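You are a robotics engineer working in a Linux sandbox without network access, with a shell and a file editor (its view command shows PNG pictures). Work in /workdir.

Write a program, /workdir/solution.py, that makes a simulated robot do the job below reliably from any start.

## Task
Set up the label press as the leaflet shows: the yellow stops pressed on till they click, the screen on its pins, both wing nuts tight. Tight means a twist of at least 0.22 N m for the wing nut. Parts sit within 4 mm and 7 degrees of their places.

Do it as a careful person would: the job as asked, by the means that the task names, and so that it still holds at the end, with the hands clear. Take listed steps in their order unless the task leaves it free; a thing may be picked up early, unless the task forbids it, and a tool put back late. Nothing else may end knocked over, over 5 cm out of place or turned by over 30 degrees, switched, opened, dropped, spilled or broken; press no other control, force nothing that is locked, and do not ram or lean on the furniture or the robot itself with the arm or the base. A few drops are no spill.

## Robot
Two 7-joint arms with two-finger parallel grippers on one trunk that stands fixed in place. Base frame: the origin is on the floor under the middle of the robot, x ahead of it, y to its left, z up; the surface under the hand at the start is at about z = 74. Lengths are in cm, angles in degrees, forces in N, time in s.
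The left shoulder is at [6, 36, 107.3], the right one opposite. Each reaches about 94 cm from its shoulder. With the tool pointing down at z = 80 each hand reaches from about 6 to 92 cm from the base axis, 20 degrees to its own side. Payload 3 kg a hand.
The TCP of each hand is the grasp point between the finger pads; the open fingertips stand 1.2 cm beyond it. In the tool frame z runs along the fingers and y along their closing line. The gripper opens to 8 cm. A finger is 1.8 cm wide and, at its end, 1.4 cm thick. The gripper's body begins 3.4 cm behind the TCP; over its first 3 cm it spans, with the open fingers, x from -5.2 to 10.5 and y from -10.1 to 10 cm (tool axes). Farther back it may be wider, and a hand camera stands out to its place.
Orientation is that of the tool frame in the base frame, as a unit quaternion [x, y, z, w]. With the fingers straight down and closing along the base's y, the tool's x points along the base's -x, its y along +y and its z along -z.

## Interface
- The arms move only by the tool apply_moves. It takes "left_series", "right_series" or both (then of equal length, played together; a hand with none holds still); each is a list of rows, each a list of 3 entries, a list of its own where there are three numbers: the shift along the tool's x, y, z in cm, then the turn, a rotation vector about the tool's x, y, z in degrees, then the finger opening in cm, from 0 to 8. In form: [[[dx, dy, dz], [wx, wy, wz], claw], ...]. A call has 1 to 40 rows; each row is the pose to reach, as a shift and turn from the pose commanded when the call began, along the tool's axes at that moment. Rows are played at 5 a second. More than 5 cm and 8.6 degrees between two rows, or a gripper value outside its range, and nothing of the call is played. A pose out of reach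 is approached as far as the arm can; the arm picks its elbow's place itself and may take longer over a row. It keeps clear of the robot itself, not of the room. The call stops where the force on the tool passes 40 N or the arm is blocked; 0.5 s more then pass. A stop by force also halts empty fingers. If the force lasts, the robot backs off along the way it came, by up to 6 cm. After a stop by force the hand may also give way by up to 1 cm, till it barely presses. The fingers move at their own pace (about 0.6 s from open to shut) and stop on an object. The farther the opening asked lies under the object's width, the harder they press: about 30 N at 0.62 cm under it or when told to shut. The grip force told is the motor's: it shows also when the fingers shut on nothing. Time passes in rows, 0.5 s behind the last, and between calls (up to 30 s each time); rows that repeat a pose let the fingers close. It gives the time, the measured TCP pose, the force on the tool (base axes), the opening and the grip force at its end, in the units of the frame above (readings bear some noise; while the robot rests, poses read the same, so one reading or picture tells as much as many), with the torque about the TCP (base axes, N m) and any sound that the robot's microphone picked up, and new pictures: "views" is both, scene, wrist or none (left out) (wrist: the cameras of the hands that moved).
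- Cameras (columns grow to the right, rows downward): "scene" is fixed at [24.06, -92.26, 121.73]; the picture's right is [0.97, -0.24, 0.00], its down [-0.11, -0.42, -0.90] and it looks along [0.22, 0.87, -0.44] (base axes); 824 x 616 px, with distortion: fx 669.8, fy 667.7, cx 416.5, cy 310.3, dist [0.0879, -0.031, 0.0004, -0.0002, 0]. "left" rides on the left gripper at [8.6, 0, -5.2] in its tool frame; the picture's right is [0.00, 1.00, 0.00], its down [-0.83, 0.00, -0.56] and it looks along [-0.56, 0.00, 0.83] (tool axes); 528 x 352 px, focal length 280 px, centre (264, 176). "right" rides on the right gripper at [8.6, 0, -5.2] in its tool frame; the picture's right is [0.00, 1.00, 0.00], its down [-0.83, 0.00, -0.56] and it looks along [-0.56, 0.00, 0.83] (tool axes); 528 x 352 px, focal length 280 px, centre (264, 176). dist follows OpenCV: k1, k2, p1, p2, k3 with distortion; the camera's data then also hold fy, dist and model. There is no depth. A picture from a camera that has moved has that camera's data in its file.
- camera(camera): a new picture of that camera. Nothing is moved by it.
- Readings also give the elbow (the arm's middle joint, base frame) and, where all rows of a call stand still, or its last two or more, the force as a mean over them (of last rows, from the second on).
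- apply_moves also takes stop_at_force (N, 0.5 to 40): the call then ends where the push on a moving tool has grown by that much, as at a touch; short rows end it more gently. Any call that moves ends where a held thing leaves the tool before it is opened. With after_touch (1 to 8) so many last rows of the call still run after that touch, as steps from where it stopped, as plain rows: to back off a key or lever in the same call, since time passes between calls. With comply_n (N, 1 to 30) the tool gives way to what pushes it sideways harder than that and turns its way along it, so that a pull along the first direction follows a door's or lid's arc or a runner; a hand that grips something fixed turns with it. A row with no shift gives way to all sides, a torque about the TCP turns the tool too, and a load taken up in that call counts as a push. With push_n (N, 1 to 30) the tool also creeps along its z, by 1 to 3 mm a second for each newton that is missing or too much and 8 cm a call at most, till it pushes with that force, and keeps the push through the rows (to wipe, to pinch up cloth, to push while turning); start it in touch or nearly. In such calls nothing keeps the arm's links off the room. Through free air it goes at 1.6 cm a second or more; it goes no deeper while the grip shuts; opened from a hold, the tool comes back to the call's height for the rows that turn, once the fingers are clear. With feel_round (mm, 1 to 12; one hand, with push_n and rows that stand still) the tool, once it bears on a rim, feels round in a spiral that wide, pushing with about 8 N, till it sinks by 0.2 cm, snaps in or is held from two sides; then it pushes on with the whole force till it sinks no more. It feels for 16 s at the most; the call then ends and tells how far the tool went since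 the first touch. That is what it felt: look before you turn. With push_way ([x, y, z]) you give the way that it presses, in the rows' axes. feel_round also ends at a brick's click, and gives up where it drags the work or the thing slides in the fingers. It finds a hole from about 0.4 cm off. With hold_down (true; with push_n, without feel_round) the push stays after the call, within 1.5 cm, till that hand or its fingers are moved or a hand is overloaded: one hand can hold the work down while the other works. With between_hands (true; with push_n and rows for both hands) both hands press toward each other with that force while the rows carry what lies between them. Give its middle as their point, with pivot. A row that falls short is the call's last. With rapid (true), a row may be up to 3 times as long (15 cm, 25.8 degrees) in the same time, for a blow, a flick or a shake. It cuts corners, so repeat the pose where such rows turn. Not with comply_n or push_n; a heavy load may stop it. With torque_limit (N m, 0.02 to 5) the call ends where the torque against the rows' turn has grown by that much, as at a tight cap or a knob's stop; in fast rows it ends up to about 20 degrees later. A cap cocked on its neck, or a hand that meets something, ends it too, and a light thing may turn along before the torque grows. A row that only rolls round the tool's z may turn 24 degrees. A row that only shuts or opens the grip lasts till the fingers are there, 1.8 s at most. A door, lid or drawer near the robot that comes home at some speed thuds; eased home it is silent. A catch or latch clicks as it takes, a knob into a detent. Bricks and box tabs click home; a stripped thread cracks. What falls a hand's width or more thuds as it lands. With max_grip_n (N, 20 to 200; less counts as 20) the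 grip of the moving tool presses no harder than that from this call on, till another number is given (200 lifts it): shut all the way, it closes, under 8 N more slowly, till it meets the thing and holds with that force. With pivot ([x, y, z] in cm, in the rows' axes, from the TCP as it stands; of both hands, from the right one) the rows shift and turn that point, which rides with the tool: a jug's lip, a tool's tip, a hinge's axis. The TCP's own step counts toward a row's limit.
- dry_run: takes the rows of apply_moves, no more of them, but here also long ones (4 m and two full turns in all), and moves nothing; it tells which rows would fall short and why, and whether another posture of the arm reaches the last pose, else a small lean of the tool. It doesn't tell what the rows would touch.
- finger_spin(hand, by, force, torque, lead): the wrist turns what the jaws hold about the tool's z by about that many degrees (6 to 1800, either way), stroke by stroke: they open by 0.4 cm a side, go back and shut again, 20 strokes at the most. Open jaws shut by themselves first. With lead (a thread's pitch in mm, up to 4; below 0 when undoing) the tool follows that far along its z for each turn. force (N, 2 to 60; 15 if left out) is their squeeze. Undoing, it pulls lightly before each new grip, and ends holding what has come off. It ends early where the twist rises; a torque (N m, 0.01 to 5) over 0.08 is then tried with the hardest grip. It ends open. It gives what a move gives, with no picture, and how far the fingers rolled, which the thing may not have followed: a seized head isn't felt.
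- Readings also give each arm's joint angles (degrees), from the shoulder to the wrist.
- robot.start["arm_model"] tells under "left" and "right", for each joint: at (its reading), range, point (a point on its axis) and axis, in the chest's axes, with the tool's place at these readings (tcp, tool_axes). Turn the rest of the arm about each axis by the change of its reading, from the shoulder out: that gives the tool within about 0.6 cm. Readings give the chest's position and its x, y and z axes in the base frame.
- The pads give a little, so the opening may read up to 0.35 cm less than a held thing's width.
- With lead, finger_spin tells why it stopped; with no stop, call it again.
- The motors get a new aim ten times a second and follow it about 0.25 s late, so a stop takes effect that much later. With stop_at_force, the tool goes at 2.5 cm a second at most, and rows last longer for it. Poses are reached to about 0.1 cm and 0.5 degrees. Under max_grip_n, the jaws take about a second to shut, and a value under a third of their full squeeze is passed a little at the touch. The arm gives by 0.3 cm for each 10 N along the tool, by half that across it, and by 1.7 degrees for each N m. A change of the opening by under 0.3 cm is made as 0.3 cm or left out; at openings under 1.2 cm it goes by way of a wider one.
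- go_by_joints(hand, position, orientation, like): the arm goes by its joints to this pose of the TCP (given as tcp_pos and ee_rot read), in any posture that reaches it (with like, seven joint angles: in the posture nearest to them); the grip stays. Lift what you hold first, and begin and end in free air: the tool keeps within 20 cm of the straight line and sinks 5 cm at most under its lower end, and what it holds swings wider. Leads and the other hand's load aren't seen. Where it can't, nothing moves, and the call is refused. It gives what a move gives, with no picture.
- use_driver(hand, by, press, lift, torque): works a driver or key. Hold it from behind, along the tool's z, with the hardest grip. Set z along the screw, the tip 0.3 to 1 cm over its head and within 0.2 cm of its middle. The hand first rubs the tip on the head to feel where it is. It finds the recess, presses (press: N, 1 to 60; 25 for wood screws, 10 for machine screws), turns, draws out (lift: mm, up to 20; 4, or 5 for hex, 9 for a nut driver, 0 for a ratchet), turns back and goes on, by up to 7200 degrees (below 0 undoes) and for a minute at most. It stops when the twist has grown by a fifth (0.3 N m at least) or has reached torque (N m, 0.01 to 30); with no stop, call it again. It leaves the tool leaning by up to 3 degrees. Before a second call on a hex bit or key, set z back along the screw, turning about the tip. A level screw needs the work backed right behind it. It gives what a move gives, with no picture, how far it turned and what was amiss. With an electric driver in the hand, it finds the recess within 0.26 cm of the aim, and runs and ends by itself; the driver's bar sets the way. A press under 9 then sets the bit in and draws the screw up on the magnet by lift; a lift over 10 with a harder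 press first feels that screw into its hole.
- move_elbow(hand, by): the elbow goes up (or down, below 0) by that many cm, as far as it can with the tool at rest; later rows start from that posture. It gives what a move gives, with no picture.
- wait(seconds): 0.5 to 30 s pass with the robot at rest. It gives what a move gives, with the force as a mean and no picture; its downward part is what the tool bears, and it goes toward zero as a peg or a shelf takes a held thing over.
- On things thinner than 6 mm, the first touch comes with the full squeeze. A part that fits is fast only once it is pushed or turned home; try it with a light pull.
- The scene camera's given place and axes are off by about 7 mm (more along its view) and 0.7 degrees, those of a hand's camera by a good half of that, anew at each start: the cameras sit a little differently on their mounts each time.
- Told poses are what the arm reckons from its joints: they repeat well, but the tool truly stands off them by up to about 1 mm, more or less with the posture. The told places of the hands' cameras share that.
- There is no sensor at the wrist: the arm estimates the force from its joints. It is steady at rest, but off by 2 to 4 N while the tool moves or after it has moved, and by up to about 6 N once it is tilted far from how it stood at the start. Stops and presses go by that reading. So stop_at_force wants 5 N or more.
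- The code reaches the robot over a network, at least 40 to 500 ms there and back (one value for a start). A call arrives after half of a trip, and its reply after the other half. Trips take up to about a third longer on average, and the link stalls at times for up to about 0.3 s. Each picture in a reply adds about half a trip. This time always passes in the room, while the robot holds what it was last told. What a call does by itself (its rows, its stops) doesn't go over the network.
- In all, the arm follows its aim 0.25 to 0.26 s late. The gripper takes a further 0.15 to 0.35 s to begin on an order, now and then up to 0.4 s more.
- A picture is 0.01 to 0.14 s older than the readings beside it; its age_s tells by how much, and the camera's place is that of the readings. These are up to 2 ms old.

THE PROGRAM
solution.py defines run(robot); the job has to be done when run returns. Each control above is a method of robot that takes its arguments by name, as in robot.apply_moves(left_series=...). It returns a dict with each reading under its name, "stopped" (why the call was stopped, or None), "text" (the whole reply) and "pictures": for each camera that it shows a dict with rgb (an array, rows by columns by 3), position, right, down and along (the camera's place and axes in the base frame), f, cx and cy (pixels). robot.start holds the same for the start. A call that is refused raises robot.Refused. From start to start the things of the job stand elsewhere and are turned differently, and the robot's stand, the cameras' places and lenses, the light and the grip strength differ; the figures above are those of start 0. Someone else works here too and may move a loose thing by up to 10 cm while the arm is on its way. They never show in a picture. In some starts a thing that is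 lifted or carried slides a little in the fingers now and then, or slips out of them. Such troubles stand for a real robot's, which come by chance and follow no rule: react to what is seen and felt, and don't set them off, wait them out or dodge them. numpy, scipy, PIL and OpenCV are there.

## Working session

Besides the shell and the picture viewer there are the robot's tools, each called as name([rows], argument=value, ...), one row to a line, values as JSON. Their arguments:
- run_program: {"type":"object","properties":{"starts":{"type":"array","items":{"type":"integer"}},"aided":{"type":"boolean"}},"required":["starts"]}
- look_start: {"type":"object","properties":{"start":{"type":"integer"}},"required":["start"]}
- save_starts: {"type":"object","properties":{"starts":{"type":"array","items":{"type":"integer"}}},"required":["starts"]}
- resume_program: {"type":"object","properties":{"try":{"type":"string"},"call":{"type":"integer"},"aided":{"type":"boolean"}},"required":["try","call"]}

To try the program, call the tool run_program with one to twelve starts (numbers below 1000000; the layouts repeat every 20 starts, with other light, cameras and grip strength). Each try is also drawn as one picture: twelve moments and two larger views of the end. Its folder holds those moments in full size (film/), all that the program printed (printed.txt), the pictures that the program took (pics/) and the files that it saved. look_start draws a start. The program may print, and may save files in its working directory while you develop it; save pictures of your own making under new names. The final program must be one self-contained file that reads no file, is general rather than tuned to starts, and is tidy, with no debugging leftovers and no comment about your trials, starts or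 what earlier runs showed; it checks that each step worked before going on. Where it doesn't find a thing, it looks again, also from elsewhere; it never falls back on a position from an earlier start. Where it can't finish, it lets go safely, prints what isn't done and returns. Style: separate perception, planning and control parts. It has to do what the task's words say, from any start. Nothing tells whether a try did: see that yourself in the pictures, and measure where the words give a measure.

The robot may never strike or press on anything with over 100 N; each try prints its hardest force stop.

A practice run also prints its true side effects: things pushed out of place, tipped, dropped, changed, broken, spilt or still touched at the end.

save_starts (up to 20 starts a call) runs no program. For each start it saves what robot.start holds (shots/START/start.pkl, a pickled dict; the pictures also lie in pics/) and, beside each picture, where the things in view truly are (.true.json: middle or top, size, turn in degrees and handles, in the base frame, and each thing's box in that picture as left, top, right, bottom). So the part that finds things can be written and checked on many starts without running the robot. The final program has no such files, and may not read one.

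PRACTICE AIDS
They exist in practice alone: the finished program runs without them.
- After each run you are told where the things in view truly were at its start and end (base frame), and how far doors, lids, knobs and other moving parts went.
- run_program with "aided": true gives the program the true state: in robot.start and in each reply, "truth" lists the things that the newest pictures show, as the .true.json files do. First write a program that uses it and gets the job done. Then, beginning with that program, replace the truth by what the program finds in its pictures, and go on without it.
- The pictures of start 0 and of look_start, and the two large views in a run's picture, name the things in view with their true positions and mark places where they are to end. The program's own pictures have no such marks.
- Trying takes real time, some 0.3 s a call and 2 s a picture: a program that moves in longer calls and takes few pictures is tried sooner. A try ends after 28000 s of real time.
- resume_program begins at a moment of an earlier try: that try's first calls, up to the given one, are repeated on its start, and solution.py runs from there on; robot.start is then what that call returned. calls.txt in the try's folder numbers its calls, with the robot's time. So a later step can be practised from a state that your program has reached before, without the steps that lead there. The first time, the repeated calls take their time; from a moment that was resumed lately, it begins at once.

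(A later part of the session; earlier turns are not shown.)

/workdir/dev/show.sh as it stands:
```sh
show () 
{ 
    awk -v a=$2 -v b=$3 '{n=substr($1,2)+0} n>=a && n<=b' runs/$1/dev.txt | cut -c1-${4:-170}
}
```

```bash
cd /workdir; cat src/54_fitter.py
```

```text
@dataclass
class Load:
    """A thing in a hand: how it was taken, its pose in the tool frame and a picture of it then."""
    thing: Thing
    hold: Hold
    pose: np.ndarray
    view: View


class Fitter:
    """Takes the parts one by one and fits them."""

    ROUNDS, SEARCHES, PATIENCE = 36, 7, 9
    HOVER = 6.0
    TOUCH = 8.0

    def __init__(self, place):
        self.place, self.scene = place, place.scene
        self.failed, self.load, self.slides = [], None, 0

    def install(self, seat):
        """Fits one part, with new tries after each setback."""
        trouble, self.failed, self.slides, overlooks = None, [], 0, self.place.overlooks
        for attempt in range(1, self.ROUNDS):
            if self.place.overlooks - overlooks >= self.SEARCHES:
                break
            try:
                if trouble:
                    self.recover(trouble)
                    trouble = None
                if self.scene.occupant(seat):
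                    return self.finish(self.scene.occupant(seat))
                if attempt % self.PATIENCE == 0:
                    self.scene.survey(self.place.overlook())
                self.advance(seat)
            except TROUBLES as setback:
                trouble = setback
        raise trouble or Setback(f"the {seat.kind.name} could not be brought to its place")

    def advance(self, seat):
        """Makes the next transfer on the way to filling a seat. A part that has fallen onto something is cleared first."""
        if not self.scene.loose(seat.kind):
            self.place.find_again(seat.kind)
        things = [thing for thing in self.scene.loose(seat.kind) if thing.askew] or self.scene.loose(seat.kind)
        transfer = next_transfer(self.scene, self.place.by_readiness(), things, self.scene.press @ seat.pose, self.failed)
        if transfer is None:
            self.failed = []
            self.scene.survey(self.place.overlook())
            raise Setback(f"no {seat.kind.name} was found where it can be taken")
        if transfer.dragged:
            self.failed.append(transfer.take)
            self.drag(transfer)
        if transfer.thing.kind is STOPS and transfer.thing.certainty < 1 and not transfer.take.grip.rough:
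            if self.place.inspect(transfer.thing):
                return
        with self.trying(transfer.take):
            self.take(transfer.thing, transfer.take)
        with self.trying(transfer.give):
            if transfer.final:
                self.mount(transfer.give, seat)
            else:
                self.set_down(transfer.give)
        transfer.thing.parked = transfer.parking

    def finish(self, part):
        """A stop has clicked by now. A nut is yet to be tightened, and any other part to be seen in its place."""
        if part.kind is NUTS:
            part.pose = Wrench(self.place.working, part.pose).tighten()
        elif part.kind is not STOPS and not self.place.confirm(part):
            raise Lost(part)

    @contextmanager
    def trying(self, hold):
        """A hold that ends in a setback is remembered, so that others are tried first."""
        self.failed.append(hold)
        yield
        self.failed.pop()

    def recover(self, trouble):
        """Frees the hand, and finds what it held or what went astray."""
        lost = trouble if isinstance(trouble, Lost) else None
        if self.load:
            thing = self.load.thing
            try:
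                self.put_away()
                lost = Lost(thing)
            except Lost as slipped:
                lost = slipped
        if lost:
            self.scene.forget(lost.thing)
            self.place.find_again(lost.thing.kind, lost.around)

    def put_away(self):
        """Sets what is in the hand on a free spot."""
        load, arm = self.load, self.load.hold.arm
        self.check_grip()
        planner = Planner(self.scene, [arm], load.thing, self.failed)
        hold = planner.put_down(arm, load.hold.grip, arm.pose @ inverse(load.hold.grip.pose)) or load.hold
        with self.trying(hold):
            self.set_down(hold, 2.5)

    # ---- Taking and carrying ----

    def take(self, thing, hold):
        """Looks at the thing on the way down to it, grips it, and notes how it sits in the hand."""
        arm, kind, others = hold.arm, thing.kind, self.scene.bodies(thing)
        planned = hold.tool @ inverse(hold.grip.pose)
        thing.pose, arm.opening = planned, hold.opening
        self.place.go(arm, shift(z=self.HOVER) @ hold.tool)
        views = [arm.look()]
        self.place.recheck(thing, views)

        def aim():
            return (thing.pose if hold.grip.rough else thing.level) @ hold.grip.pose

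        if np.abs(aim() - hold.tool)[:3, :3].max() > 0.4:
            raise Setback(f"the {kind.name} lies turned another way")
        if arm.lower(shift(z=2.4) @ aim(), self.TOUCH, slow=0) > 0.4:
            raise Lost(thing)
        views.append(arm.look())
        spin = kind.spin(thing.pose)
        thing.pose = fit_pose(views, kind.shape, thing.pose, freedom(0.3, 0.3, 0.15, yaw=spin), others)[0]
        clarity = fit_pose(views[1:], kind.shape, thing.pose, freedom(0.05, 0.05), others, (2,))[1]
        if clarity < 0.2 and not is_hidden(views[1:], thing, others):
            raise Lost(thing)
        feel = 0.45 * (kind is WASHERS or len(thing.rolls) > 1)
        if arm.lower(shift(z=-feel) @ aim(), self.TOUCH, slow=0.6 + feel) > feel + 0.3:
            arm.release(hold.opening)
            raise Lost(thing)
        if feel:
            arm.play([at_height(arm.pose, arm.measured[2, 3] + 0.04)])
        arm.set_opening(0)
        if not (arm.gap > 0.5 if hold.grip.rough else -0.6 < arm.gap - hold.grip.width < 0.3):
            arm.release(hold.opening)
            raise Lost(thing)
        view = arm.look()
        miss = carry(inverse(view.tool), aim()[:3, 3])
        pose = view.tool @ shift(miss[0], 0, miss[2]) @ inverse(aim()) @ thing.pose
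        if spin and not hold.grip.rough:
            pose = fit_pose([view], kind.shape, pose, freedom(0.2, 0.2, yaw=spin / 2), others, (6, 4, 3, 2))[0]
        self.load = Load(thing, replace(hold, tool=view.tool), inverse(view.tool) @ pose, view)

    def drag(self, transfer):
        """Draws a thing toward the open, where it has to be found anew. One that lies on its side is set rolling by a quick stroke."""
        hold, arm, outside = transfer.take, transfer.take.arm, transfer.give.tool
        arm.opening = hold.opening
        self.place.go(arm, shift(z=self.HOVER) @ outside)
        if arm.lower(outside, self.TOUCH, slow=0) < 0.4:
            arm.play(path_between(arm.pose, hold.tool, step=0.3), stop_at_force=12)
            if hold.grip:
                arm.set_opening(0)
                arm.play(path_between(arm.pose, shift(z=0.1) @ outside, step=0.3), stop_at_force=20)
            elif abs(transfer.thing.pose[2, 2]) < 0.5:
                pressed = shift(z=-0.4) @ arm.pose
                arm.play([pressed] * 4 + path_between(pressed, shift(z=-0.4) @ outside, step=3.0))
            else:
                arm.probe(path_between(arm.pose, shift(z=-0.8) @ arm.pose, step=0.15), self.TOUCH)
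                arm.bear_down([arm.pose] * 4 + path_between(arm.pose, at_height(outside, arm.pose[2, 3]), step=0.3), self.TOUCH)
            arm.release(hold.opening)
        raise Lost(transfer.thing, transfer.thing.middle + 0.5 * (outside - hold.tool)[:3, 3])

    def check_grip(self):
        """Makes sure that the fingers still hold something."""
        load, arm = self.load, self.load.hold.arm
        if arm.gap < 0.25:
            self.load = None
            raise Lost(load.thing, np.r_[arm.pose[:2, 3], TABLE + 1])

    def carry_to(self, tool):
        """A load that catches on something as it is lifted is put back."""
        load, arm = self.load, self.load.hold.arm
        try:
            self.place.go(arm, tool, load)
        except Setback:
            arm.read(arm.robot.wait(seconds=1.0))
            self.check_grip()
            if np.abs(arm.pose - load.hold.tool)[:2, 3].max() < 1.0:
                self.failed.append(load.hold)
                arm.lower(load.hold.tool, self.TOUCH)
                self.load = None
                arm.release(load.hold.opening)
                raise Lost(load.thing)
            raise

    def look_at_load(self):
        """A picture with the load in it. One that has slid is to be taken anew, unless that has not helped."""
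        self.check_grip()
        load, shape = self.load, self.load.thing.kind.shape
        view = load.hold.arm.look()
        if self.slides < 2 and has_slid(load.view, view, shape, load.pose):
            self.slides += 1
            raise Setback(f"the {load.thing.kind.name} has slid in the fingers")
        view.load = [(shape, view.tool @ load.pose)]
        return view

    def set_down(self, hold, leeway=1.3):
        """Puts the load down. As it may have sunk or swung in the fingers, it may meet its support sooner than expected."""
        load, arm, kind = self.load, hold.arm, self.load.thing.kind
        support = kind.shape.bottom(hold.tool @ inverse(hold.grip.pose))
        tool = shift(z=support - kind.shape.bottom(hold.tool @ load.pose)) @ hold.tool
        self.carry_to(shift(z=self.HOVER) @ tool)
        short = arm.lower(shift(z=-0.15) @ tool, self.TOUCH, slow=0.9)
        self.check_grip()
        if short > leeway + 0.15 * kind.shape.radius:
            self.scene.rule_out(tool[:3, 3])
            raise Setback(f"the spot for the {kind.name} is taken")
        load.thing.pose, load.thing.askew, self.load = come_to_rest(kind, arm.measured @ load.pose, support), False, None
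        arm.release(hold.opening)

    # ---- Fitting ----

    def mount(self, hold, seat):
        """Looks at the press on the way down to the seat, and brings the load home."""
        load, arm, thing = self.load, hold.arm, self.load.thing
        target = inverse(self.scene.press) @ hold.tool @ inverse(hold.grip.pose)
        if seat.kind is NUTS:
            target = target @ turn(z=arm.kinematics.winding(hold.tool) + Wrench.REACH)
        tool = self.scene.press @ target @ inverse(load.pose)
        self.carry_to(shift(z=seat.guided + 5.0) @ tool)
        views = [self.look_at_load()]
        if arm.lower(shift(z=seat.guided + 1.2) @ tool, self.TOUCH, slow=0) > 0.4:
            raise Setback(f"the way to the {thing.kind.name}'s place is blocked")
        views.append(self.look_at_load())
        self.slides = 0
        press = fit_pose(views, PRESS, self.scene.press, freedom(0.3, 0.3, 0.2, yaw=0.3), self.scene.bodies(thing)[1:])[0]
        if not any(self.insert(press @ target, seat, feeling) for feeling in (seat.kind is not NUTS, True)):
            raise Setback(f"the {thing.kind.name} does not go into its place")
        thing.pose, thing.seat, self.load = self.scene.press @ target, seat, None
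        if seat.kind is not NUTS:
            arm.release(hold.opening)

    def insert(self, home, seat, feeling):
        """One try at bringing the load to this pose. True if it went; a stop is pushed till it clicks."""
        arm, back = self.load.hold.arm, inverse(self.load.pose)
        above = shift(z=seat.guided + 0.4) @ home @ back
        clear = at_height(arm.pose, above[2, 3])
        arm.play(path_between(arm.pose, clear, step=0.45) + path_between(clear, above))
        self.check_grip()
        arm.pose, arm.heard = arm.measured.copy(), ""
        if seat.kind is SQUEEGEES:
            home = self.dip_corner(home, seat.guided)
        else:
            home = self.enter(home @ back, seat.guided, feeling) @ home
        self.check_grip()
        if seat.kind is NUTS:
            return Wrench(arm, home).engage()
        tool = home @ back
        for force in (self.TOUCH, 18):
            if 0.25 < (arm.measured - tool)[2, 3] < seat.guided - 0.35:
                arm.lower(tool, force, seat.guided)
        self.check_grip()
        short = (arm.measured - tool)[2, 3]
        if seat.kind is not STOPS:
            return short < 0.5
        for force in (28, 35):
            if short < 0.75 and "snap" not in arm.heard:
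                arm.lower(shift(z=-1.3) @ arm.pose, force, slow=1.3, tries=1)
        return "snap" in arm.heard

    def enter(self, tool, depth, feeling=True):
        """Lowers the load onto its pin or into its slot. On a rim it feels for the way in. Gives how far aside that lay."""
        arm = self.load.hold.arm
        if arm.lower(tool, self.TOUCH, depth) < depth - 0.35 or not feeling:
            return np.eye(4)
        arm.bear_down([arm.pose] * 3, 12, feel_round=4)
        return shift(*(arm.measured - tool)[:2, 3])

    def dip_corner(self, home, depth):
        """Starts a blade in its slot: one corner first, along to the slot's end, then the other. Gives its home as it was felt."""
        arm, back = self.load.hold.arm, inverse(self.load.pose)

        def tool(end, along, tilt, height=-0.7):
            corner = shift(x=end * SQUEEGEE.corners[:, 0].max())
            return home @ shift(end * along, 0, depth + height) @ corner @ turn(y=end * tilt) @ inverse(corner) @ back

        end = min((1, -1), key=lambda end: tool(end, 0, 7)[2, 2])
        arm.move(tool(end, -0.5, 7, 0.4))
        home = home @ shift(y=self.enter(tool(end, -0.5, 7), 0.8)[:3, 3] @ home[:3, 1])
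        if (arm.measured - tool(end, -0.5, 7))[2, 3] < 0.45:
            arm.play(path_between(arm.pose, tool(end, 0.25, 7), step=0.15) + [tool(end, 0.25, tilt) for tilt in spread(6, 0, 0.75)]
                     + [tool(end, 0.05, 0, -1.0)], stop_at_force=25)
        return home


class Wrench:
    """Turns a wing nut down its stud."""

    REACH, LEAD = 100.0, 50.0
    TORQUE = 0.5

    def __init__(self, arm, nut):
        self.arm, self.axis = arm, nut[:3, 3]

    def engage(self):
        """Starts the held nut on its thread. True if a light pull then shows it to be fast."""
        arm = self.arm
        arm.play([shift(z=-0.12) @ arm.measured])
        jammed = arm.spin(self.axis, 2 * self.REACH, 8, torque_limit=self.TORQUE)
        arm.relax()
        start = arm.pose
        fast = arm.probe(path_between(start, shift(z=0.6) @ start, step=0.1), 8)
        if fast and not jammed:
            arm.play([start])
            return True
        arm.spin(self.axis, -self.REACH - arm.kinematics.winding(arm.pose), 8)
        return False

    def stroke(self, angle, step):
        """True if the nut's twist stopped the stroke."""
        return "torque" in (self.arm.spin(self.arm.pose[:3, 3], angle, step, torque_limit=self.TORQUE) or "")

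    def tighten(self):
        """The open fingers push the wings round, half a turn at a time, till the twist stops them twice in a row. Gives the nut's pose."""
        arm, play = self.arm, 67.0
        arm.set_opening(5.4)
        arm.move(tool_pose(self.axis + (0, 0, FINGERTIP + 0.6), tool_yaw(arm.pose)))
        for _ in range(18):
            wound = arm.kinematics.winding(arm.pose)
            back = play + 180 * (wound - play > 40)
            arm.spin(arm.pose[:3, 3], -back, 22)
            arm.set_opening(2.2)
            if self.stroke(self.REACH - wound + back, 12) and self.stroke(45, 3):
                arm.release(3.2)
                return flat_pose(*self.axis, tool_yaw(arm.pose) - self.LEAD)
            arm.set_opening(5.4)
            play = 20.0
        arm.release(5.4)
        raise Setback("the wing nut does not get tight")
```

```bash
cd /workdir; sed -n '155,166p' runs/046_start70/calls.txt | cut -c1-420; grep -l " pop" runs/*/dev.txt | head -20; grep -h " pop" runs/*/dev.txt | cut -c1-200 | head -20
```

```text
155 423.9 s camera
156 425.4 s apply_moves
157 427.3 s apply_moves
158 430.3 s apply_moves
159 433.7 s apply_moves
160 434.5 s apply_moves
161 436.0 s apply_moves
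162 437.8 s apply_moves
163 446.9 s apply_moves
164 447.0 s camera
165 449.9 s apply_moves
166 449.9 s camera
runs/041_start43/dev.txt
runs/046_start70/dev.txt
[139]   ! apply_moves None pop
[161]   ! apply_moves None pop
```

```bash
cd /workdir; cat src/50_control.py; cat src/52_job.py; cat src/58_run.py
```

```text
# ======================================================================================
# Control
# ======================================================================================

class Setback(Exception):
    """A step did not go as planned."""


class Lost(Setback):
    """A thing is not where it was thought to be."""

    def __init__(self, thing, around=None):
        super().__init__(f"the {thing.kind.name} is not where it was")
        self.thing, self.around = thing, thing.middle if around is None else around


TROUBLES = Setback, ValueError, IndexError, cv2.error


class Arm:
    """One arm. It keeps track of the pose that it was last told, since all moves count from that."""

    FREE_AIR = 98.0

    def __init__(self, robot, side):
        self.robot, self.side = robot, side
        self.outward = 1 if side == "left" else -1
        self.camera = Camera()
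        chest = shift(*robot.start["chest position"])
        chest[:3, :3] = np.array(robot.start["chest axes"]).T
        self.kinematics = Kinematics(robot.start["arm_model"][side], chest)
        self.skew, self.heard = np.zeros(3), ""
        self.read(robot.start)
        self.pose, self.home, self.opening = self.measured.copy(), self.measured.copy(), min(8.0, self.gap)

    def read(self, reply):
        self.measured = shift(*(reply[self.side + "_tcp_pos"] + self.skew))
        self.measured[:3, :3] = Rotation.from_quat(reply[self.side + "_ee_rot"]).as_matrix()
        self.gap = reply[self.side + "_finger_gap"]
        self.joints = np.array(reply[self.side + "_joint angles"])
        self.heard += str(reply.get("heard") or "")
        return reply.get("stopped")

    def rebase(self, offset):
        """Shifts all of this arm's poses, so that both arms agree on where things are."""
        self.camera.bias = shift(*offset) @ self.camera.bias
        self.skew, self.pose, self.measured = self.skew + offset, shift(*offset) @ self.pose, shift(*offset) @ self.measured

    def play(self, poses, **options):
        """Goes through the poses. Gives what stopped the tool, or None."""
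        for first in range(0, len(poses), 40):
            part = poses[first:first + 40]
            moves = inverse(self.pose) @ part
            rows = [[move[:3, 3].tolist(), rotation_vector(move).tolist(), float(self.opening)] for move in moves]
            try:
                stopped = self.read(self.robot.apply_moves(**{self.side + "_series": rows}, **options))
            except self.robot.Refused as refusal:
                raise Setback(f"a move was refused: {refusal}")
            self.pose = part[-1]
            if stopped or not self.arrived(3.0, 10.0):
                self.pose = self.measured.copy()
                return stopped or "out of reach"
        return None

    def arrived(self, distance=0.5, angle=2.0):
        miss = pose_error(inverse(self.pose) @ self.measured)
        return np.linalg.norm(miss[:3]) < distance and np.linalg.norm(miss[3:]) < angle

    def travel(self, poses):
        """Goes through free air. Over a long way small errors add up, and they are made good at its end."""
        stopped = self.play([part for a, b in zip([self.pose] + poses, poses) for part in path_between(a, b, None, 4.8, 8.3)])
        if not stopped and not self.arrived():
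            goal = self.pose
            self.read(self.robot.wait(seconds=0.5))
            self.pose = self.measured.copy()
            stopped = self.play(path_between(self.pose, goal))
        if stopped or not self.arrived():
            self.pose = self.measured.copy()
            raise Setback(f"the {self.side} arm did not get through")

    def move(self, goal, step=4.0):
        self.travel(path_between(self.pose, goal, self.kinematics.yaw_change(self.pose, goal), step))

    def cramped(self):
        """True if the arm has drifted far from its elbow-up posture, as it does near the ends of its joints."""
        drift = np.abs(self.joints - self.kinematics.postures([self.measured])[0][0])
        return drift[2] > 36 or drift[4:].max() > 70

    def unwind(self):
        """Rises into free air and goes back to the elbow-up posture."""
        self.play(path_between(self.pose, at_height(self.pose, max(self.pose[2, 3], self.FREE_AIR))))
        for nearest, farthest in ((50, 62), (56, 56), (46, 46)):
            pose = tool_pose(self.kinematics.within(np.r_[self.pose[:2, 3], self.FREE_AIR + 3], nearest, farthest), tool_yaw(self.pose))
            winding = self.kinematics.winding(pose)
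            pose = pose @ turn(z=np.clip(winding, -90, 90) - winding)
            with suppress(self.robot.Refused):
                self.read(self.robot.go_by_joints(hand=self.side, position=(pose[:3, 3] - self.skew).tolist(),
                                                  orientation=Rotation.from_matrix(pose[:3, :3]).as_quat().tolist(),
                                                  like=self.kinematics.postures([pose])[0][0].tolist()))
                self.pose = self.measured.copy()
                return

    def set_opening(self, opening):
        self.opening = float(np.clip(opening, 0, 8))
        self.play([self.pose])

    def probe(self, poses, force):
        """Goes up or down through the poses till a touch. True if there was one."""
        stopped = self.play(poses, stop_at_force=force)
        if stopped and "row's line" in stopped:
            height = self.measured[2, 3]
            self.pose = at_height(min(poses, key=lambda pose: abs(pose[2, 3] - height)), height)
        return bool(stopped)

    def lower(self, goal, force, slow=0.6, tries=3):
        """Comes gently down to a pose, slowly over the last stretch. Gives how far above it a touch held the tool."""
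        near = shift(z=slow) @ goal
        for _ in range(tries):
            before = self.pose
            poses = path_between(before, near, step=0.45) if before[2, 3] > near[2, 3] else []
            poses += path_between(poses[-1] if poses else before, goal, step=0.1)
            touched = self.probe(poses or [goal], force)
            if not touched or self.pose[2, 3] > before[2, 3] - 0.08 or self.pose[2, 3] < goal[2, 3] + 0.3:
                break
        return self.measured[2, 3] - goal[2, 3]

    def bear_down(self, poses, force, **options):
        """Goes through the poses, as high or low as a steady downward push asks."""
        self.play(poses, push_n=force, push_way=(-UP @ self.pose[:3, :3]).tolist(), **options)
        self.pose = self.measured.copy()

    def relax(self, lift=0.0):
        """Stops pushing."""
        self.play(path_between(self.pose, shift(z=lift) @ self.measured))

    def spin(self, axis, angle, step, **options):
        """Turns clockwise about an upright axis through a point. Gives what stopped the tool, or None."""
        centre = shift(*axis)
        return self.play([centre @ turn(z=-part) @ inverse(centre) @ self.pose for part in spread(0, angle, step)[1:]], **options)

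    def release(self, opening):
        """Lets go and draws the fingers straight up."""
        self.relax(0.07)
        self.set_opening(opening)
        self.move(shift(z=3.0) @ self.pose, step=1.0)

    def look(self):
        """A new picture. The camera's place also tells most finely where the tool stands."""
        view = View(self.robot.camera(camera=self.side)["pictures"][self.side], self.camera, self.gap)
        change = 0.5 * (view.tool[:3, 3] - self.measured[:3, 3])
        self.skew = self.skew + change
        self.measured[:3, 3] += change
        self.pose = view.tool
        return view


class Workplace:
    """Both arms, of which one works while the other waits aside, and what they have seen."""

    SURVEY = [(40, 56, 22), (64, 54, 15), (64, 32, 15), (40, 32, 22), (40, 8, 22), (64, 8, 15)]
    TOUR = [(0, 25, 2, 26), (-45, -5, 0, 22), (40, 0, 3, 24), (90, 0, 12, 22), (125, 25, 4, 24), (170, 0, 3, 22)]
    GLANCES = [(0, (20, 8, -4)), (80, (-8, 4, 16)), (-80, (-8, 4, 16)), (150, (8, 20, -4)), (-20, (-8, 4))]
    NOOKS = [(0, 0, 2), (17, 0, 2)]
    SWINGS = (0, 20, -20)

    def __init__(self, robot):
        self.arms = [Arm(robot, "left"), Arm(robot, "right")]
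        self.scene, self.working, self.overlooks = None, None, 0

    def by_readiness(self):
        return sorted(self.arms, key=lambda arm: arm is not self.working)

    def go(self, arm, goal, load=None):
        """Brings the tool to a pose over all that is in the way."""
        if self.working is not arm:
            self.park()
            self.working = arm
        if self.scene is None:
            return arm.move(goal)
        relief = Relief(self.scene, load and load.thing)
        bodies, clearance = ([(load.thing.kind.shape, load.pose)], 2.0) if load else ([], 3.0)
        for last_try in (False, True):
            if arm.cramped():
                arm.unwind()
            try:
                return arm.travel(route(arm.kinematics, relief, arm.pose, goal, arm.opening, bodies, clearance))
            except Setback:
                if last_try or not arm.cramped():
                    raise

    def park(self):
        arm = self.working
        if arm is not None:
            self.go(arm, tool_pose((42, 58 * arm.outward, 103)))
            self.working = None

    def withdraw(self):
        """Both hands go back to where they began."""
        for arm in self.by_readiness():
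            self.go(arm, arm.home)
            self.working = None

    def look_from(self, arm, pose):
        """A picture from a pose, in a list that is empty if the arm does not get there."""
        try:
            self.go(arm, pose)
        except Setback:
            return []
        return [arm.look()]

    def overlook(self):
        """Pictures of the whole table, at other angles than the last time."""
        yaw = self.SWINGS[self.overlooks % len(self.SWINGS)]
        self.overlooks += 1
        views = [view for arm in self.by_readiness() for x, y, pitch in self.SURVEY
                 for view in self.look_from(arm, tool_pose((x, y * arm.outward, 102.5), yaw, pitch))]
        if {view.camera for view in views} != {arm.camera for arm in self.arms}:
            raise Setback("an arm cannot look over the table")
        return views

    def tour(self, arm, press, swing):
        """Pictures of the press from many sides."""
        views = []
        for yaw, pitch, ahead, distance in self.TOUR:
            poses = [viewing_pose(carry(press, (ahead, aside * arm.outward, 2)), distance, swing - arm.outward * yaw, pitch * share)
                     for aside in (0, 4, 8, 12) for share in (1, 0.4, 0)]
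            poses = [pose for pose, room in zip(poses, arm.kinematics.postures(poses)[1]) if room > 8]
            views += self.look_from(arm, poses[0]) if poses else []
        return views

    def find_press(self):
        """The press's rough pose, and the pictures that it was found in."""
        views = []
        for _ in self.SWINGS:
            views += self.overlook()
            for arm in self.arms:
                arm.camera.table_colour = table_colour([view for view in views if view.camera is arm.camera])
            found = Chart(views, (20, -45), (100, 45), 0.5).find(PRESSES.stances[0].patches, TABLE, np.arange(-45, 46, 3), 20)
            if found:
                return found[0][1], views
        raise Setback("the press is not in sight")

    def adjust(self, arm):
        """Corrects an arm's camera by the press. Gives the press's pose as that arm reckons it."""
        views = []
        for swing in self.SWINGS:
            views += self.tour(arm, self.scene.press, swing)
            pose = calibrate(arm.camera, views, self.scene.press)
            if pose is not None:
                return pose
            arm.camera.correction = np.eye(4)
        raise Setback("the pictures of the press do not agree")

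    def get_to_know(self):
        """Finds the press, corrects both cameras by it, and finds all the rest."""
        for arm in self.arms:
            self.working = arm
            arm.move(at_height(arm.pose, 104))
            self.park()
        press, views = self.find_press()
        self.scene = Scene(press)
        self.scene.survey(views)
        sightings = {arm: self.adjust(arm) for arm in self.by_readiness()}
        mean = sum(sightings.values()) / 2
        self.scene = Scene(flat_pose(*mean[:2, 3], TABLE, heading(mean[:, 0])))
        for arm, pose in sightings.items():
            arm.rebase(self.scene.press[:3, 3] - pose[:3, 3])
        self.scene.survey([view.renewed() for view in views])

    def look_at(self, target, yaws, distance, pitches):
        """A picture of a point, in a list that is empty if no arm gets there."""
        choice = vantage(self.scene, self.by_readiness(), target, yaws, distance, pitches)
        return self.look_from(*choice) if choice else []

    def look_near(self, kind, around):
        """Looks for a missing thing near a point, from more sides and closer till it is clearly seen. True if it is there."""
        views, thing, target, distance = [], None, around, 31
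        for yaw, pitches in self.GLANCES:
            views += self.look_at(target, yaw + np.array([0, 20, -20, 40, -40]), distance, pitches)
            thing = self.scene.search(kind, views, around, 16) if len(views) > 1 else None
            if thing and thing.quality > Scene.CLEAR and len(views) > 2 * thing.askew:
                break
            target, distance = (thing.middle, 17 + kind.shape.radius) if thing and thing.quality > Scene.SURE else (around, 31)
        return self.scene.add(thing, views)

    def find_again(self, kind, around=None):
        """Looks for a missing thing near a point, then all over the table, and then closely at the press and at doubtful finds."""
        if around is not None and self.look_near(kind, around):
            return
        self.scene.survey(self.overlook())
        spots = list(carry(self.scene.press, self.NOOKS))
        for thing in self.scene.loose(kind):
            if thing.quality < Scene.CLEAR:
                self.scene.forget(thing)
                spots.insert(len(spots) * (self.overlooks % 2), thing.middle)
        for spot in spots:
            if not self.scene.missing(kind) or self.look_near(kind, spot):
                return

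    def inspect(self, thing):
        """Looks at a stop's end, to tell which way its hole points. True if that is the other way than was thought."""
        axis = thing.pose[:3, 2]
        yaws = [heading(axis) + back + aside for aside in (0, 20, -20, 40, -40) for back in (0, 180)]
        views = self.look_at(thing.middle, yaws, 19, (-8, 4) if abs(axis[2]) < 0.5 else (20, 8))
        if views:
            self.recheck(thing, views)
        return axis @ thing.pose[:3, 2] < 0

    def recheck(self, thing, views):
        """Brings a loose thing's pose up to date, unless it is hidden."""
        others = self.scene.bodies(thing)
        if is_hidden(views, thing, others):
            return
        seen = settle(views, thing, others, 0.5 + 0.15 * thing.kind.shape.radius, doubt=0.35)
        if seen.quality < Scene.SURE:
            raise Lost(thing)
        thing.pose, thing.quality = seen.pose, seen.quality
        orient(thing, views, others)

    def confirm(self, part):
        """True if a part is seen where it was put: from where the hand is, or else from either side."""
        def shown(views):
            pose, quality = fit_pose(views, part.kind.shape, part.pose, freedom(0.2, 0.2), self.scene.bodies(part), (5, 3, 2, 2))
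            return quality > 0.42 and np.linalg.norm(pose[:3, 3] - part.pose[:3, 3]) < 0.5

        return shown([self.working.look()]) or any(
            shown(self.look_at(part.middle, yaw + np.array([0, 30, -30]), 16 + part.kind.shape.radius, (10, 0))) for yaw in (60, -60))


def run(robot):
    place, fitter, left = Workplace(robot), None, list(SEATS)
    try:
        place.get_to_know()
        fitter = Fitter(place)
        while left:
            fitter.install(left[0])
            left.pop(0)
        print("The press is set up.")
    except TROUBLES as setback:
        print(f"Stopped, as {setback}. Not done: {', '.join(seat.kind.name for seat in left)}.")
    for _ in range(3):
        with suppress(*TROUBLES):
            if fitter and fitter.load:
                fitter.put_away()
            return place.withdraw()
```

```bash
cd /workdir; . dev/show.sh; show 041_start43 130 142 230; ls runs/046_start70 | head -20; cat dev/harness.py | head -120
```

```text
[133] lower 8.0 short 0.87 miss [ 0.06 -0.02] F [1.3 1.9 2.1]
[134]   ! apply_moves stopped in row 3 (left hand): it sank and bears again, or is held from two sides; the commanded pose is now the measured one 
[134] enter FELT [ 0.18 -0.03]
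[134] insert MISSED
[137] lower 8.0 short 0.87 miss [ 0.1  -0.02] F [ 1.9 -0.3  2.2]
[138]   ! apply_moves stopped in row 3 (left hand): it sank and bears again, or is held from two sides; the commanded pose is now the measured one snap
[138] enter FELT [ 0.16 -0.03]
[138] insert MISSED
[138] mount SETBACK the yellow stop does not go into its place
[138] advance SETBACK the yellow stop does not go into its place
[139]   ! apply_moves None pop
[141] lower 8.0 short 0.88 miss [0.03 0.06] F [1.2 0.5 2.3]
calls.txt
dev.txt
film
film.png
fits.pkl
pics
printed.txt
solution.py
state_117.pkl
state_162.pkl
state_219.pkl
state_237.pkl
state_257.pkl
state_279.pkl
state_296.pkl
state_314.pkl
state_335.pkl
state_354.pkl
state_437.pkl
state_539.pkl
import pickle as _pk, io as _io, os as _os, time as _time
np.set_printoptions(precision=2,suppress=True,linewidth=170)
_NAMED={k:v for k,v in list(globals().items()) if isinstance(v,(Kind,Shape)) or isinstance(v,type) and v.__module__==Arm.__module__}
_NAMED.update({f'seat{i}':s for i,s in enumerate(SEATS)})
_IDS={id(v):k for k,v in _NAMED.items()}
class _Rob:
    def __init__(s,r): s._r=r; s.start=r.start; s.Refused=r.Refused; s.n=0; s.cap=1300; s.truth={}; s.last=r.start
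    def __getattr__(s,k):
        f=getattr(s._r,k)
        def g(**kw):
            s.n+=1
            if s.n>s.cap: raise KeyboardInterrupt('call cap')
            d=f(**kw); s.last=d if 'left_tcp_pos' in d else s.last; t=d.get('truth')
            if t: s.truth=t if isinstance(t,list) else t.get('things',[])
            if k=='move_elbow': log('elbow',np.array(d[kw['hand']+'_joint angles']).round())
            if d.get('stopped') and 'as much as was asked' not in d['stopped'] or d.get('heard'): log('  !',k,str(d.get('stopped'))[:130],d.get('heard',''))
            return d
        return g
_LOG=open('dev.txt','w')
def log(*a): print(f'[{ROB.n}]',*a,file=_LOG,flush=True)
def _flat(o,memo):
    if id(o) in _IDS: return ('N',_IDS[id(o)])
    if isinstance(o,_Rob): return ('R',)
    if isinstance(o,(list,tuple)): return ('L' if isinstance(o,list) else 'T',[_flat(x,memo) for x in o])
    if isinstance(o,dict): return ('D',[(_flat(k,memo),_flat(v,memo)) for k,v in o.items() if k not in('pictures','contrast','masks','rays','weight','finger_cover') ])
    if id(type(o)) in _IDS:
        if id(o) in memo: return ('M',id(o))
        memo[id(o)]=o; return ('O',id(o),_IDS[id(type(o))],_flat(o.__dict__,memo))
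    return ('V',o)
def _build(f,memo):
    k=f[0]
    if k=='N': return _NAMED[f[1]]
    if k=='R': return ROB
    if k=='L': return [_build(x,memo) for x in f[1]]
    if k=='T': return tuple(_build(x,memo) for x in f[1])
    if k=='D': return {_build(a,memo):_build(b,memo) for a,b in f[1]}
    if k=='M': return memo[f[1]]
    if k=='O': o=memo[f[1]]=object.__new__(_NAMED[f[2]]); o.__dict__.update(_build(f[3],memo)); return o
    return f[1]
def checkpoint(place,step):
    _pk.dump((step,ROB.n,_flat(place,{})),open(f'state_{ROB.n}.pkl','wb')); log('== checkpoint step',step)
def restore(path):
    step,ROB.n,f=_pk.load(open(path,'rb')); p=_build(f,{})
    for a in p.arms: a.kinematics.low[4:6],a.kinematics.high[4]=(-100,-4),100
    return p,step
def truth_of(th):
    c=[t for t in ROB.truth if th.kind.name.split()[-1] in t['name'] and 'centre' in t]
    return min(c,key=lambda t:np.linalg.norm(th.middle-t['centre'])) if c else None
def trace(cls,name,after):
    f=getattr(cls,name) if cls else globals()[name]
    def g(*a,**k):
        try: r=f(*a,**k)
        except Setback as e: log(name,'SETBACK',e); raise
        except Exception: import traceback; log('SETBACK CRASH',traceback.format_exc()); raise
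        t=after(r,*a,**k)
        if t is not None: log(name,*t)
        return r
    setattr(cls,name,g) if cls else globals().__setitem__(name,g)
def _tool(T): y,l=split_turn(T); return f'{T[:3,3].round(1)} yaw {y:.0f} pitch {l[1]:.0f}'
trace(None,'next_transfer',lambda r,*a,**k:('NONE',) if r is None else (r.thing.kind.name,'DRAG'*r.dragged,'TOUCH' if r.take.grip is None else 'ROUGH'*r.take.grip.rough,r.take.arm.side,_tool(r.take.tool),f'c{r.take.cost:.0f} ->',_tool(r.give.tool),f'c{r.give.cost:.0f}','FINAL'*r.final))
def _F(s): return np.array(ROB.last[s.side+'_ft_force'])
trace(Arm,'lower',lambda r,s,g,f,*a,**k:None if k.get('slow')==0 and abs(r)<.15 else (f,f'short {r:.2f}','miss',s.measured[:2,3]-g[:2,3],'F',_F(s)))
trace(Arm,'set_opening',lambda r,s,o,**k:None if o>0 else (round(float(o),2),'gap',s.gap,'grip',ROB.last.get(s.side+'_gripper_force')))
trace(Workplace,'recheck',lambda r,s,th,v:(th.kind.name,f'q {th.quality:.2f} cert {th.certainty:.1f}',th.middle,(truth_of(th) or {}).get('centre')))
trace(Fitter,'take',lambda r,s,th,h:('in hand off nominal',carry(s.load.pose,th.kind.shape.middle)-carry(inverse(h.grip.pose),th.kind.shape.middle)))
for _n in('mount','set_down','finish','put_away'): trace(Fitter,_n,lambda *a,**k:None)
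trace(Fitter,'insert',lambda r,*a,**k:None if r else ('MISSED',))
trace(Workplace,'look_near',lambda r,s,k,a:(k.name,a,r,[t.middle for t in s.scene.loose(k)]))
trace(Workplace,'overlook',lambda r,s:())
trace(None,'has_slid',lambda r,*a:('SLID',) if r else None)
trace(Fitter,'enter',lambda r,*a:None if np.allclose(r,np.eye(4)) else ('FELT',r[:2,3]))
trace(Workplace,'confirm',lambda r,s,p:(r,'VETO'*(not r),[(round(x[4][1],2),(x[4][0]-x[3])[:2,3]) for x in _FITS]))
trace(Workplace,'adjust',lambda r,s,a:(a.side,pose_error(a.camera.correction)))
trace(Wrench,'engage',lambda r,s:(r,'MISSED'*(not r)))
trace(Wrench,'stroke',lambda r,s,*a:(r,s.arm.joints.round()) if r else None)
trace(Wrench,'tighten',lambda r,s:())
trace(Arm,'cramped',lambda r,s:('UNWIND',s.side,_tool(s.pose),s.joints.round(),s.kinematics.postures([s.measured])[0][0].round()) if r else None)
def start(robot):
    global ROB
    ROB=_Rob(robot); return ROB
def _travel(f):
    def g(s,poses):
        try: return f(s,poses)
        except Setback:
            log(ROB.last['text'][:300].replace('\n',' ')); log(s.side,'FELL SHORT at',_tool(s.measured),'goal',_tool(poses[-1]),len(poses),'joints',s.joints.round(),s.kinematics.postures([s.measured])[0][0].round()); raise
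    return g
Arm.travel=_travel(Arm.travel)
_FITS=[]
def _keep(r,views,shape,pose,ways,blockers=(),*a,**k):
    if _KEEP[0]: _FITS.append((ROB.n,_IDS[id(shape)],[(v.picture,v.opening,v.camera.correction,v.camera.bias,[(_IDS[id(s)],p) for s,p in v.load]) for v in views],pose,r,[(_IDS[id(s)],p) for s,p in blockers]))
_KEEP=[0]
trace(None,'fit_pose',_keep)
def keep_fits(cls,name):
    f=getattr(cls,name)
    def g(*a,**k):
        _KEEP[0]+=1
        try: return f(*a,**k)
        finally:
            _KEEP[0]-=1
            if not _KEEP[0]:
                with open('fits.pkl','ab') as o:
                    for x in _FITS: _pk.dump(x,o)
                _FITS.clear()
    setattr(cls,name,g)
keep_fits(Workplace,'confirm'); keep_fits(Fitter,'take'); keep_fits(Fitter,'mount')
for _n in('advance','recover'): trace(Fitter,_n,lambda *a,**k:None)
```

```bash
cd /workdir; cat src/35_scene.py | sed -n 1,166p; cat src/24_seats.py; grep -n "STOP" src/20_kit.py src/22_kinds.py
```

```text
# ---- The whole table ----

def hole_evidence(views, shape, pose, blockers):
    """Above 0 where the views show the shape's holes, below 0 where they show none in their places."""
    total = 0.0
    for view, (x, y, z, radius) in itertools.product(views, shape.rims):
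        eye = view.pose[:3, 3]
        way = carry(inverse(pose), eye) - (x, y, z)
        facing = unit(way)[2] * np.sign(z - shape.middle[2])
        points = carry(pose, np.c_[np.vstack([circle(0.45 * radius, 8), circle(1.45 * radius, 8)]) + (x, y), np.full(16, z)])
        pixels, depths = view.project(points)
        if facing < 0.25 or not view.shows(pixels, depths, 2).all():
            continue
        if any(other.hides(carry(inverse(place), points), carry(inverse(place), eye)).any()
               for other, place in [(fingers(view.opening, 0.1), view.tool), *blockers]):
            continue
        light = np.log(ndimage.map_coordinates(view.rgb[..., 1].astype(np.float32), pixels.T[::-1], order=1) + 6)
        darkness = np.median(light[8:]) - light[:8].mean()
        total += (30 * facing / np.linalg.norm(way)) ** 2 * np.clip(darkness / 0.1 - 1, -1, 2)
    return total


def orient(thing, views, blockers):
    """Turns a thing round where its holes show at the other end."""
    shape, reverse = thing.kind.shape, thing.kind.reverse
    if reverse is not None:
        thing.certainty += hole_evidence(views, shape, thing.pose, blockers) - hole_evidence(views, shape, thing.pose @ reverse, blockers)
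        if thing.certainty < 0:
            thing.pose, thing.certainty = thing.pose @ reverse, -thing.certainty


class Scene:
    """The press, the table round it and the things on both."""

    ORDER = (LEAFLETS, SCREENS, BARS, TRAYS, WASHERS, BLOCKS, PLATENS, POTS, SQUEEGEES, WEIGHTS, RESTS, STOPS, NUTS)
    LEVELS = (0.4, 1.5, 2.6, 3.7, 4.7, 5.8, 6.8)
    SURE, CLEAR = 0.3, 0.55

    def __init__(self, press):
        self.press, self.things, self.clutter = press, [], []
        self.low, self.high = press[:2, 3] - (26, 68), press[:2, 3] + (52, 68)
        self.edge = rectangle(*zip(self.low, self.high))
        self.bare = np.zeros((0, 2))

    def forget(self, thing):
        self.things = [other for other in self.things if other is not thing]

    def rule_out(self, spot):
        """Notes that something unknown stands on the table here."""
        self.bare = self.bare[np.linalg.norm(self.bare - spot[:2], axis=1) > 10]

    def bodies(self, *left_out):
        return [(PRESS, self.press)] + [thing.body for thing in self.things if thing not in left_out]

    def loose(self, kind):
        return [thing for thing in self.things if thing.kind is kind and not thing.seat]

    def occupant(self, seat):
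        return next((thing for thing in self.things if thing.seat is seat), None)

    def neighbours(self, thing, reach):
        """The loose parts near a thing, the nearest first."""
        gaps = {other: np.linalg.norm(other.middle - thing.middle) - other.kind.shape.radius
                for other in self.things if other is not thing and other.kind.grips and not other.seat}
        return [other for other in sorted(gaps, key=gaps.get) if gaps[other] < reach]

    def missing(self, kind):
        return kind.count - sum(thing.kind is kind for thing in self.things)

    def is_new(self, thing):
        """False where a thing of its kind is known to be already."""
        return all(np.linalg.norm(thing.middle - other.middle) > 0.45 * thing.kind.shape.radius
                   for other in self.things if other.kind is thing.kind)

    def margin(self, point):
        """How far a point lies inside the table's edge."""
        return cv2.pointPolygonTest(self.edge.astype(np.float32), (float(point[0]), float(point[1])), True)

    def read_table(self, views):
        """The table's edge, and the points on it that have bare table all round."""
        chart = Chart(views, self.low, self.high, 0.5)
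        bare = (chart.layer("table", TABLE)[0] > 0.6).astype(np.uint8)
        labels = ndimage.label(cv2.morphologyEx(bare, cv2.MORPH_OPEN, np.ones((5, 5))))[0]
        table = labels == np.bincount(labels[labels > 0]).argmax()
        self.edge = cv2.convexHull(chart.points[table].astype(np.float32))[:, 0]
        table = cv2.morphologyEx(bare, cv2.MORPH_CLOSE, np.ones((7, 7)))
        self.bare = chart.points[::4, ::4][cv2.distanceTransform(table, cv2.DIST_L2, 3)[::4, ::4] * chart.cell > 3]

    def read_clutter(self, views):
        """Whatever else stands on the table, and all that lies beyond what was seen of it, as tall blocks."""
        chart = Chart(views, self.low, self.high, 0.5, self.bodies())
        filled = np.minimum(*[cv2.GaussianBlur(chart.layer("other", TABLE + height)[0], (0, 0), 2) for height in (0, 1)]) > 0.55
        chart.keep_within(self.edge, 1)
        filled = cv2.morphologyEx(np.uint8(filled & chart.allowed), cv2.MORPH_OPEN, np.ones((5, 7)))
        outlines = cv2.findContours(cv2.dilate(filled, np.ones((5, 5))), cv2.RETR_EXTERNAL, cv2.CHAIN_APPROX_SIMPLE)[0]
        polygons = [cv2.convexHull(outline)[:, 0] * chart.cell + self.low for outline in outlines]
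        polygons.append(rectangle((self.edge[:, 0].max() - 2, self.high[0] + 1), (self.low[1], self.high[1])))
        self.clutter = [(Shape([Prism(polygon, 0, 13)]), shift(z=TABLE)) for polygon in polygons]

    def chart(self, kind, views, low, high, blockers):
        chart = Chart(views, low, high, 0.5 if kind.shape.radius > 4 else 0.25, blockers)
        chart.keep_within(self.edge, kind.shape.radius / 4)
        return chart

    def on_table(self, kind, views, low, high):
        """Things of this kind that the views show on the table or the tray and that are not known yet, the likeliest first."""
        beneath = [thing for thing in self.things if (thing.kind, kind) in ((BARS, TRAYS), (TRAYS, WASHERS), (TRAYS, BARS))]
        chart = self.chart(kind, views, low, high, self.bodies(*beneath))
        found = find_things(chart, kind, [TABLE + height for height in kind.supports], self.bodies(), self.missing(kind))
        for thing in found:
            if kind is WASHERS and beneath and not thing.askew:
                thing.pose[:3, :3] = beneath[0].pose[:3, :3]
        return [thing for thing in found if all(shape.distance(carry(inverse(pose), thing.middle)) > 0 for shape, pose in self.bodies(*beneath))]

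    def on_others(self, kind, views, low, high):
        """Fits of a thing of this kind that has fallen onto the press or another part."""
        guesses = []
        for level in TABLE + np.array(self.LEVELS):
            higher = [(Shape([solid]), pose) for shape, pose in self.bodies() for solid in shape.solids
                      if shape is kind.shape or carry(pose, solid.corners)[:, 2].max() > level + 0.7]
            guesses += [guess for guess in likely_poses(self.chart(kind, views, low, high, higher), kind, level, 3)
                        if gaps_to(self.bodies(), kind, guess[1]).min() < 1.2]
        found = [settle_freely(views_of(views, carry(pose, kind.shape.middle), 4), kind, pose, self.bodies())
                 for _, pose in sorted(guesses, key=lambda guess: -guess[0])[:16]]
        found = sorted(filter(self.is_new, found), key=lambda thing: -thing.quality)
        if found and found[0].quality > self.CLEAR:
            return found
        seat = next(seat for seat in SEATS if seat.kind is kind and not self.occupant(seat))
        cocked = [Thing(kind, shift(z=share * seat.guided) @ self.press @ seat.pose) for share in (0.1, 0.6)]
        best = max((tumble(views, thing, self.bodies()) for thing in found[:3] + cocked), key=lambda thing: thing.quality)
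        return found + [best, tumble(views, best, self.bodies())]

    def on_bar(self, views):
        """Fits of a washer all over the clamp bar, where its colour does not stand out."""
        spots = [carry(thing.pose, (x, y, BAR.corners[:, 2].max())) for thing in self.things if thing.kind is BARS
                 for x in (-1.7, 0, 1.7) for y in spread(-6.4, 6.4, 1.6)]
        found = [settle(views_of(views, spot, 4), Thing(WASHERS, shift(*spot)), self.bodies(), 0.9) for spot in spots]
        return [settle_freely(views_of(views, thing.middle, 4), WASHERS, thing.pose, self.bodies())
                for thing in sorted(filter(self.is_new, found), key=lambda thing: -thing.quality)[:3]]

    def search(self, kind, views, around, reach):
        """The likeliest thing of this kind near a point, or None."""
        window = around[:2] - reach, around[:2] + reach
        found = self.on_table(kind, views, *window)
        if not found or found[0].quality < self.CLEAR:
            found += self.on_others(kind, views, *window) + (self.on_bar(views) if kind is WASHERS else [])
        return max(filter(self.is_new, found), key=lambda thing: thing.quality - 0.1 * thing.askew, default=None)

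    def add(self, thing, views):
        """True if the thing was seen well enough to count on it."""
        if thing and thing.quality > self.SURE and self.missing(thing.kind):
            orient(thing, views, self.bodies())
            self.things.append(thing)
        return thing in self.things

    def survey(self, views):
        """Finds everything anew that is not yet fitted. A nut can pass for a stop, so a doubtful stop comes last."""
        self.things = [thing for thing in self.things if thing.seat]
        self.read_table(views)
        for kind, least in [(kind, self.CLEAR * (kind is STOPS)) for kind in self.ORDER] + [(STOPS, 0)]:
            for thing in self.on_table(kind, views, self.low, self.high) if self.missing(kind) else []:
                if thing.quality > least:
                    self.add(thing, views)
        self.read_clutter(views)


# ---- Where the parts go, in the leaflet's order ----

@dataclass
class Seat:
    """A part's pose on the press. Over the last stretch of its way down it is guided by a pin or a wall."""
    kind: Kind
    pose: np.ndarray
    guided: float


BAR_TOP = RAIL_TOP + 0.6
WASHER_TOP = BAR_TOP + 0.22
SEATS = (
    [Seat(STOPS, shift(*pin, BOARD_TOP), PIN_TOP - BOARD_TOP) for pin in STOP_PINS]
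    + [Seat(PLATENS, shift(0.02, -0.02, BOARD_TOP), STOP.corners[:, 2].max())]
    + [Seat(RESTS, shift(*pin, BOARD_TOP), PIN_TOP - BOARD_TOP) for pin in REST_PINS]
    + [Seat(SCREENS, shift(-0.05, 0, LEDGE_TOP), RAIL_TOP - LEDGE_TOP), Seat(BARS, shift(STUDS[0][0], 0, RAIL_TOP), STUD_TOP - RAIL_TOP)]
    + [Seat(WASHERS, shift(*stud, BAR_TOP), STUD_TOP - BAR_TOP) for stud in STUDS]
    + [Seat(NUTS, shift(*stud, WASHER_TOP), STUD_TOP - WASHER_TOP) for stud in STUDS]
    + [Seat(WEIGHTS, shift(*POST, height), POST_TOP - height) for height in (TAIL_TOP, TAIL_TOP + 1.2)]
    + [Seat(POTS, shift(*RING, BOARD_TOP), RING_TOP - BOARD_TOP), Seat(SQUEEGEES, shift(*SLOT, SLOT_FLOOR), SLOT_TOP - SLOT_FLOOR)])
src/20_kit.py:35:STOP_PINS = [(3.0, 3.7), (-3.0, 3.7), (-5.3, 0.0)]
src/20_kit.py:53:    + [Cylinder(*pin, 0.33, BOARD_TOP, PIN_TOP - CHAMFER) for pin in STOP_PINS + PLATEN_PINS + REST_PINS]
src/20_kit.py:61:STOP = Shape([Cylinder(0, 0, 0.68, 0, 2.17, (0, 0.11))], [(0, 0, 0, 0.36)], 0.2)
src/22_kinds.py:125:STOP_END = [Patch("yellow", height, circle(0.62, 16), 0.9) for height in (0.3, 2.0)]
src/22_kinds.py:128:STOPS = Kind("yellow stop", STOP, "yellow",
src/22_kinds.py:129:             [upright(STOP_END, 0), tipped(STOP, LYING, [Patch("yellow", 0.75, slab(2.15, 1.25), 0.9)], 180),
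src/22_kinds.py:130:              tipped(STOP, UPSIDE_DOWN, STOP_END, 0, steady=False)],
src/22_kinds.py:131:             24, barrel_grips(STOP, 1.35, 2.17, 1.08, (1, -1)) + slanted(STOP, 1.08 * UP, 1.35, ACROSS, [AHEAD, UP])
src/22_kinds.py:132:             + slanted(STOP, 1.08 * UP, 1.35, ACROSS, [AHEAD, -UP]), 3, reverse=shift(z=2.17) @ UPSIDE_DOWN, toppling=5.0)
```

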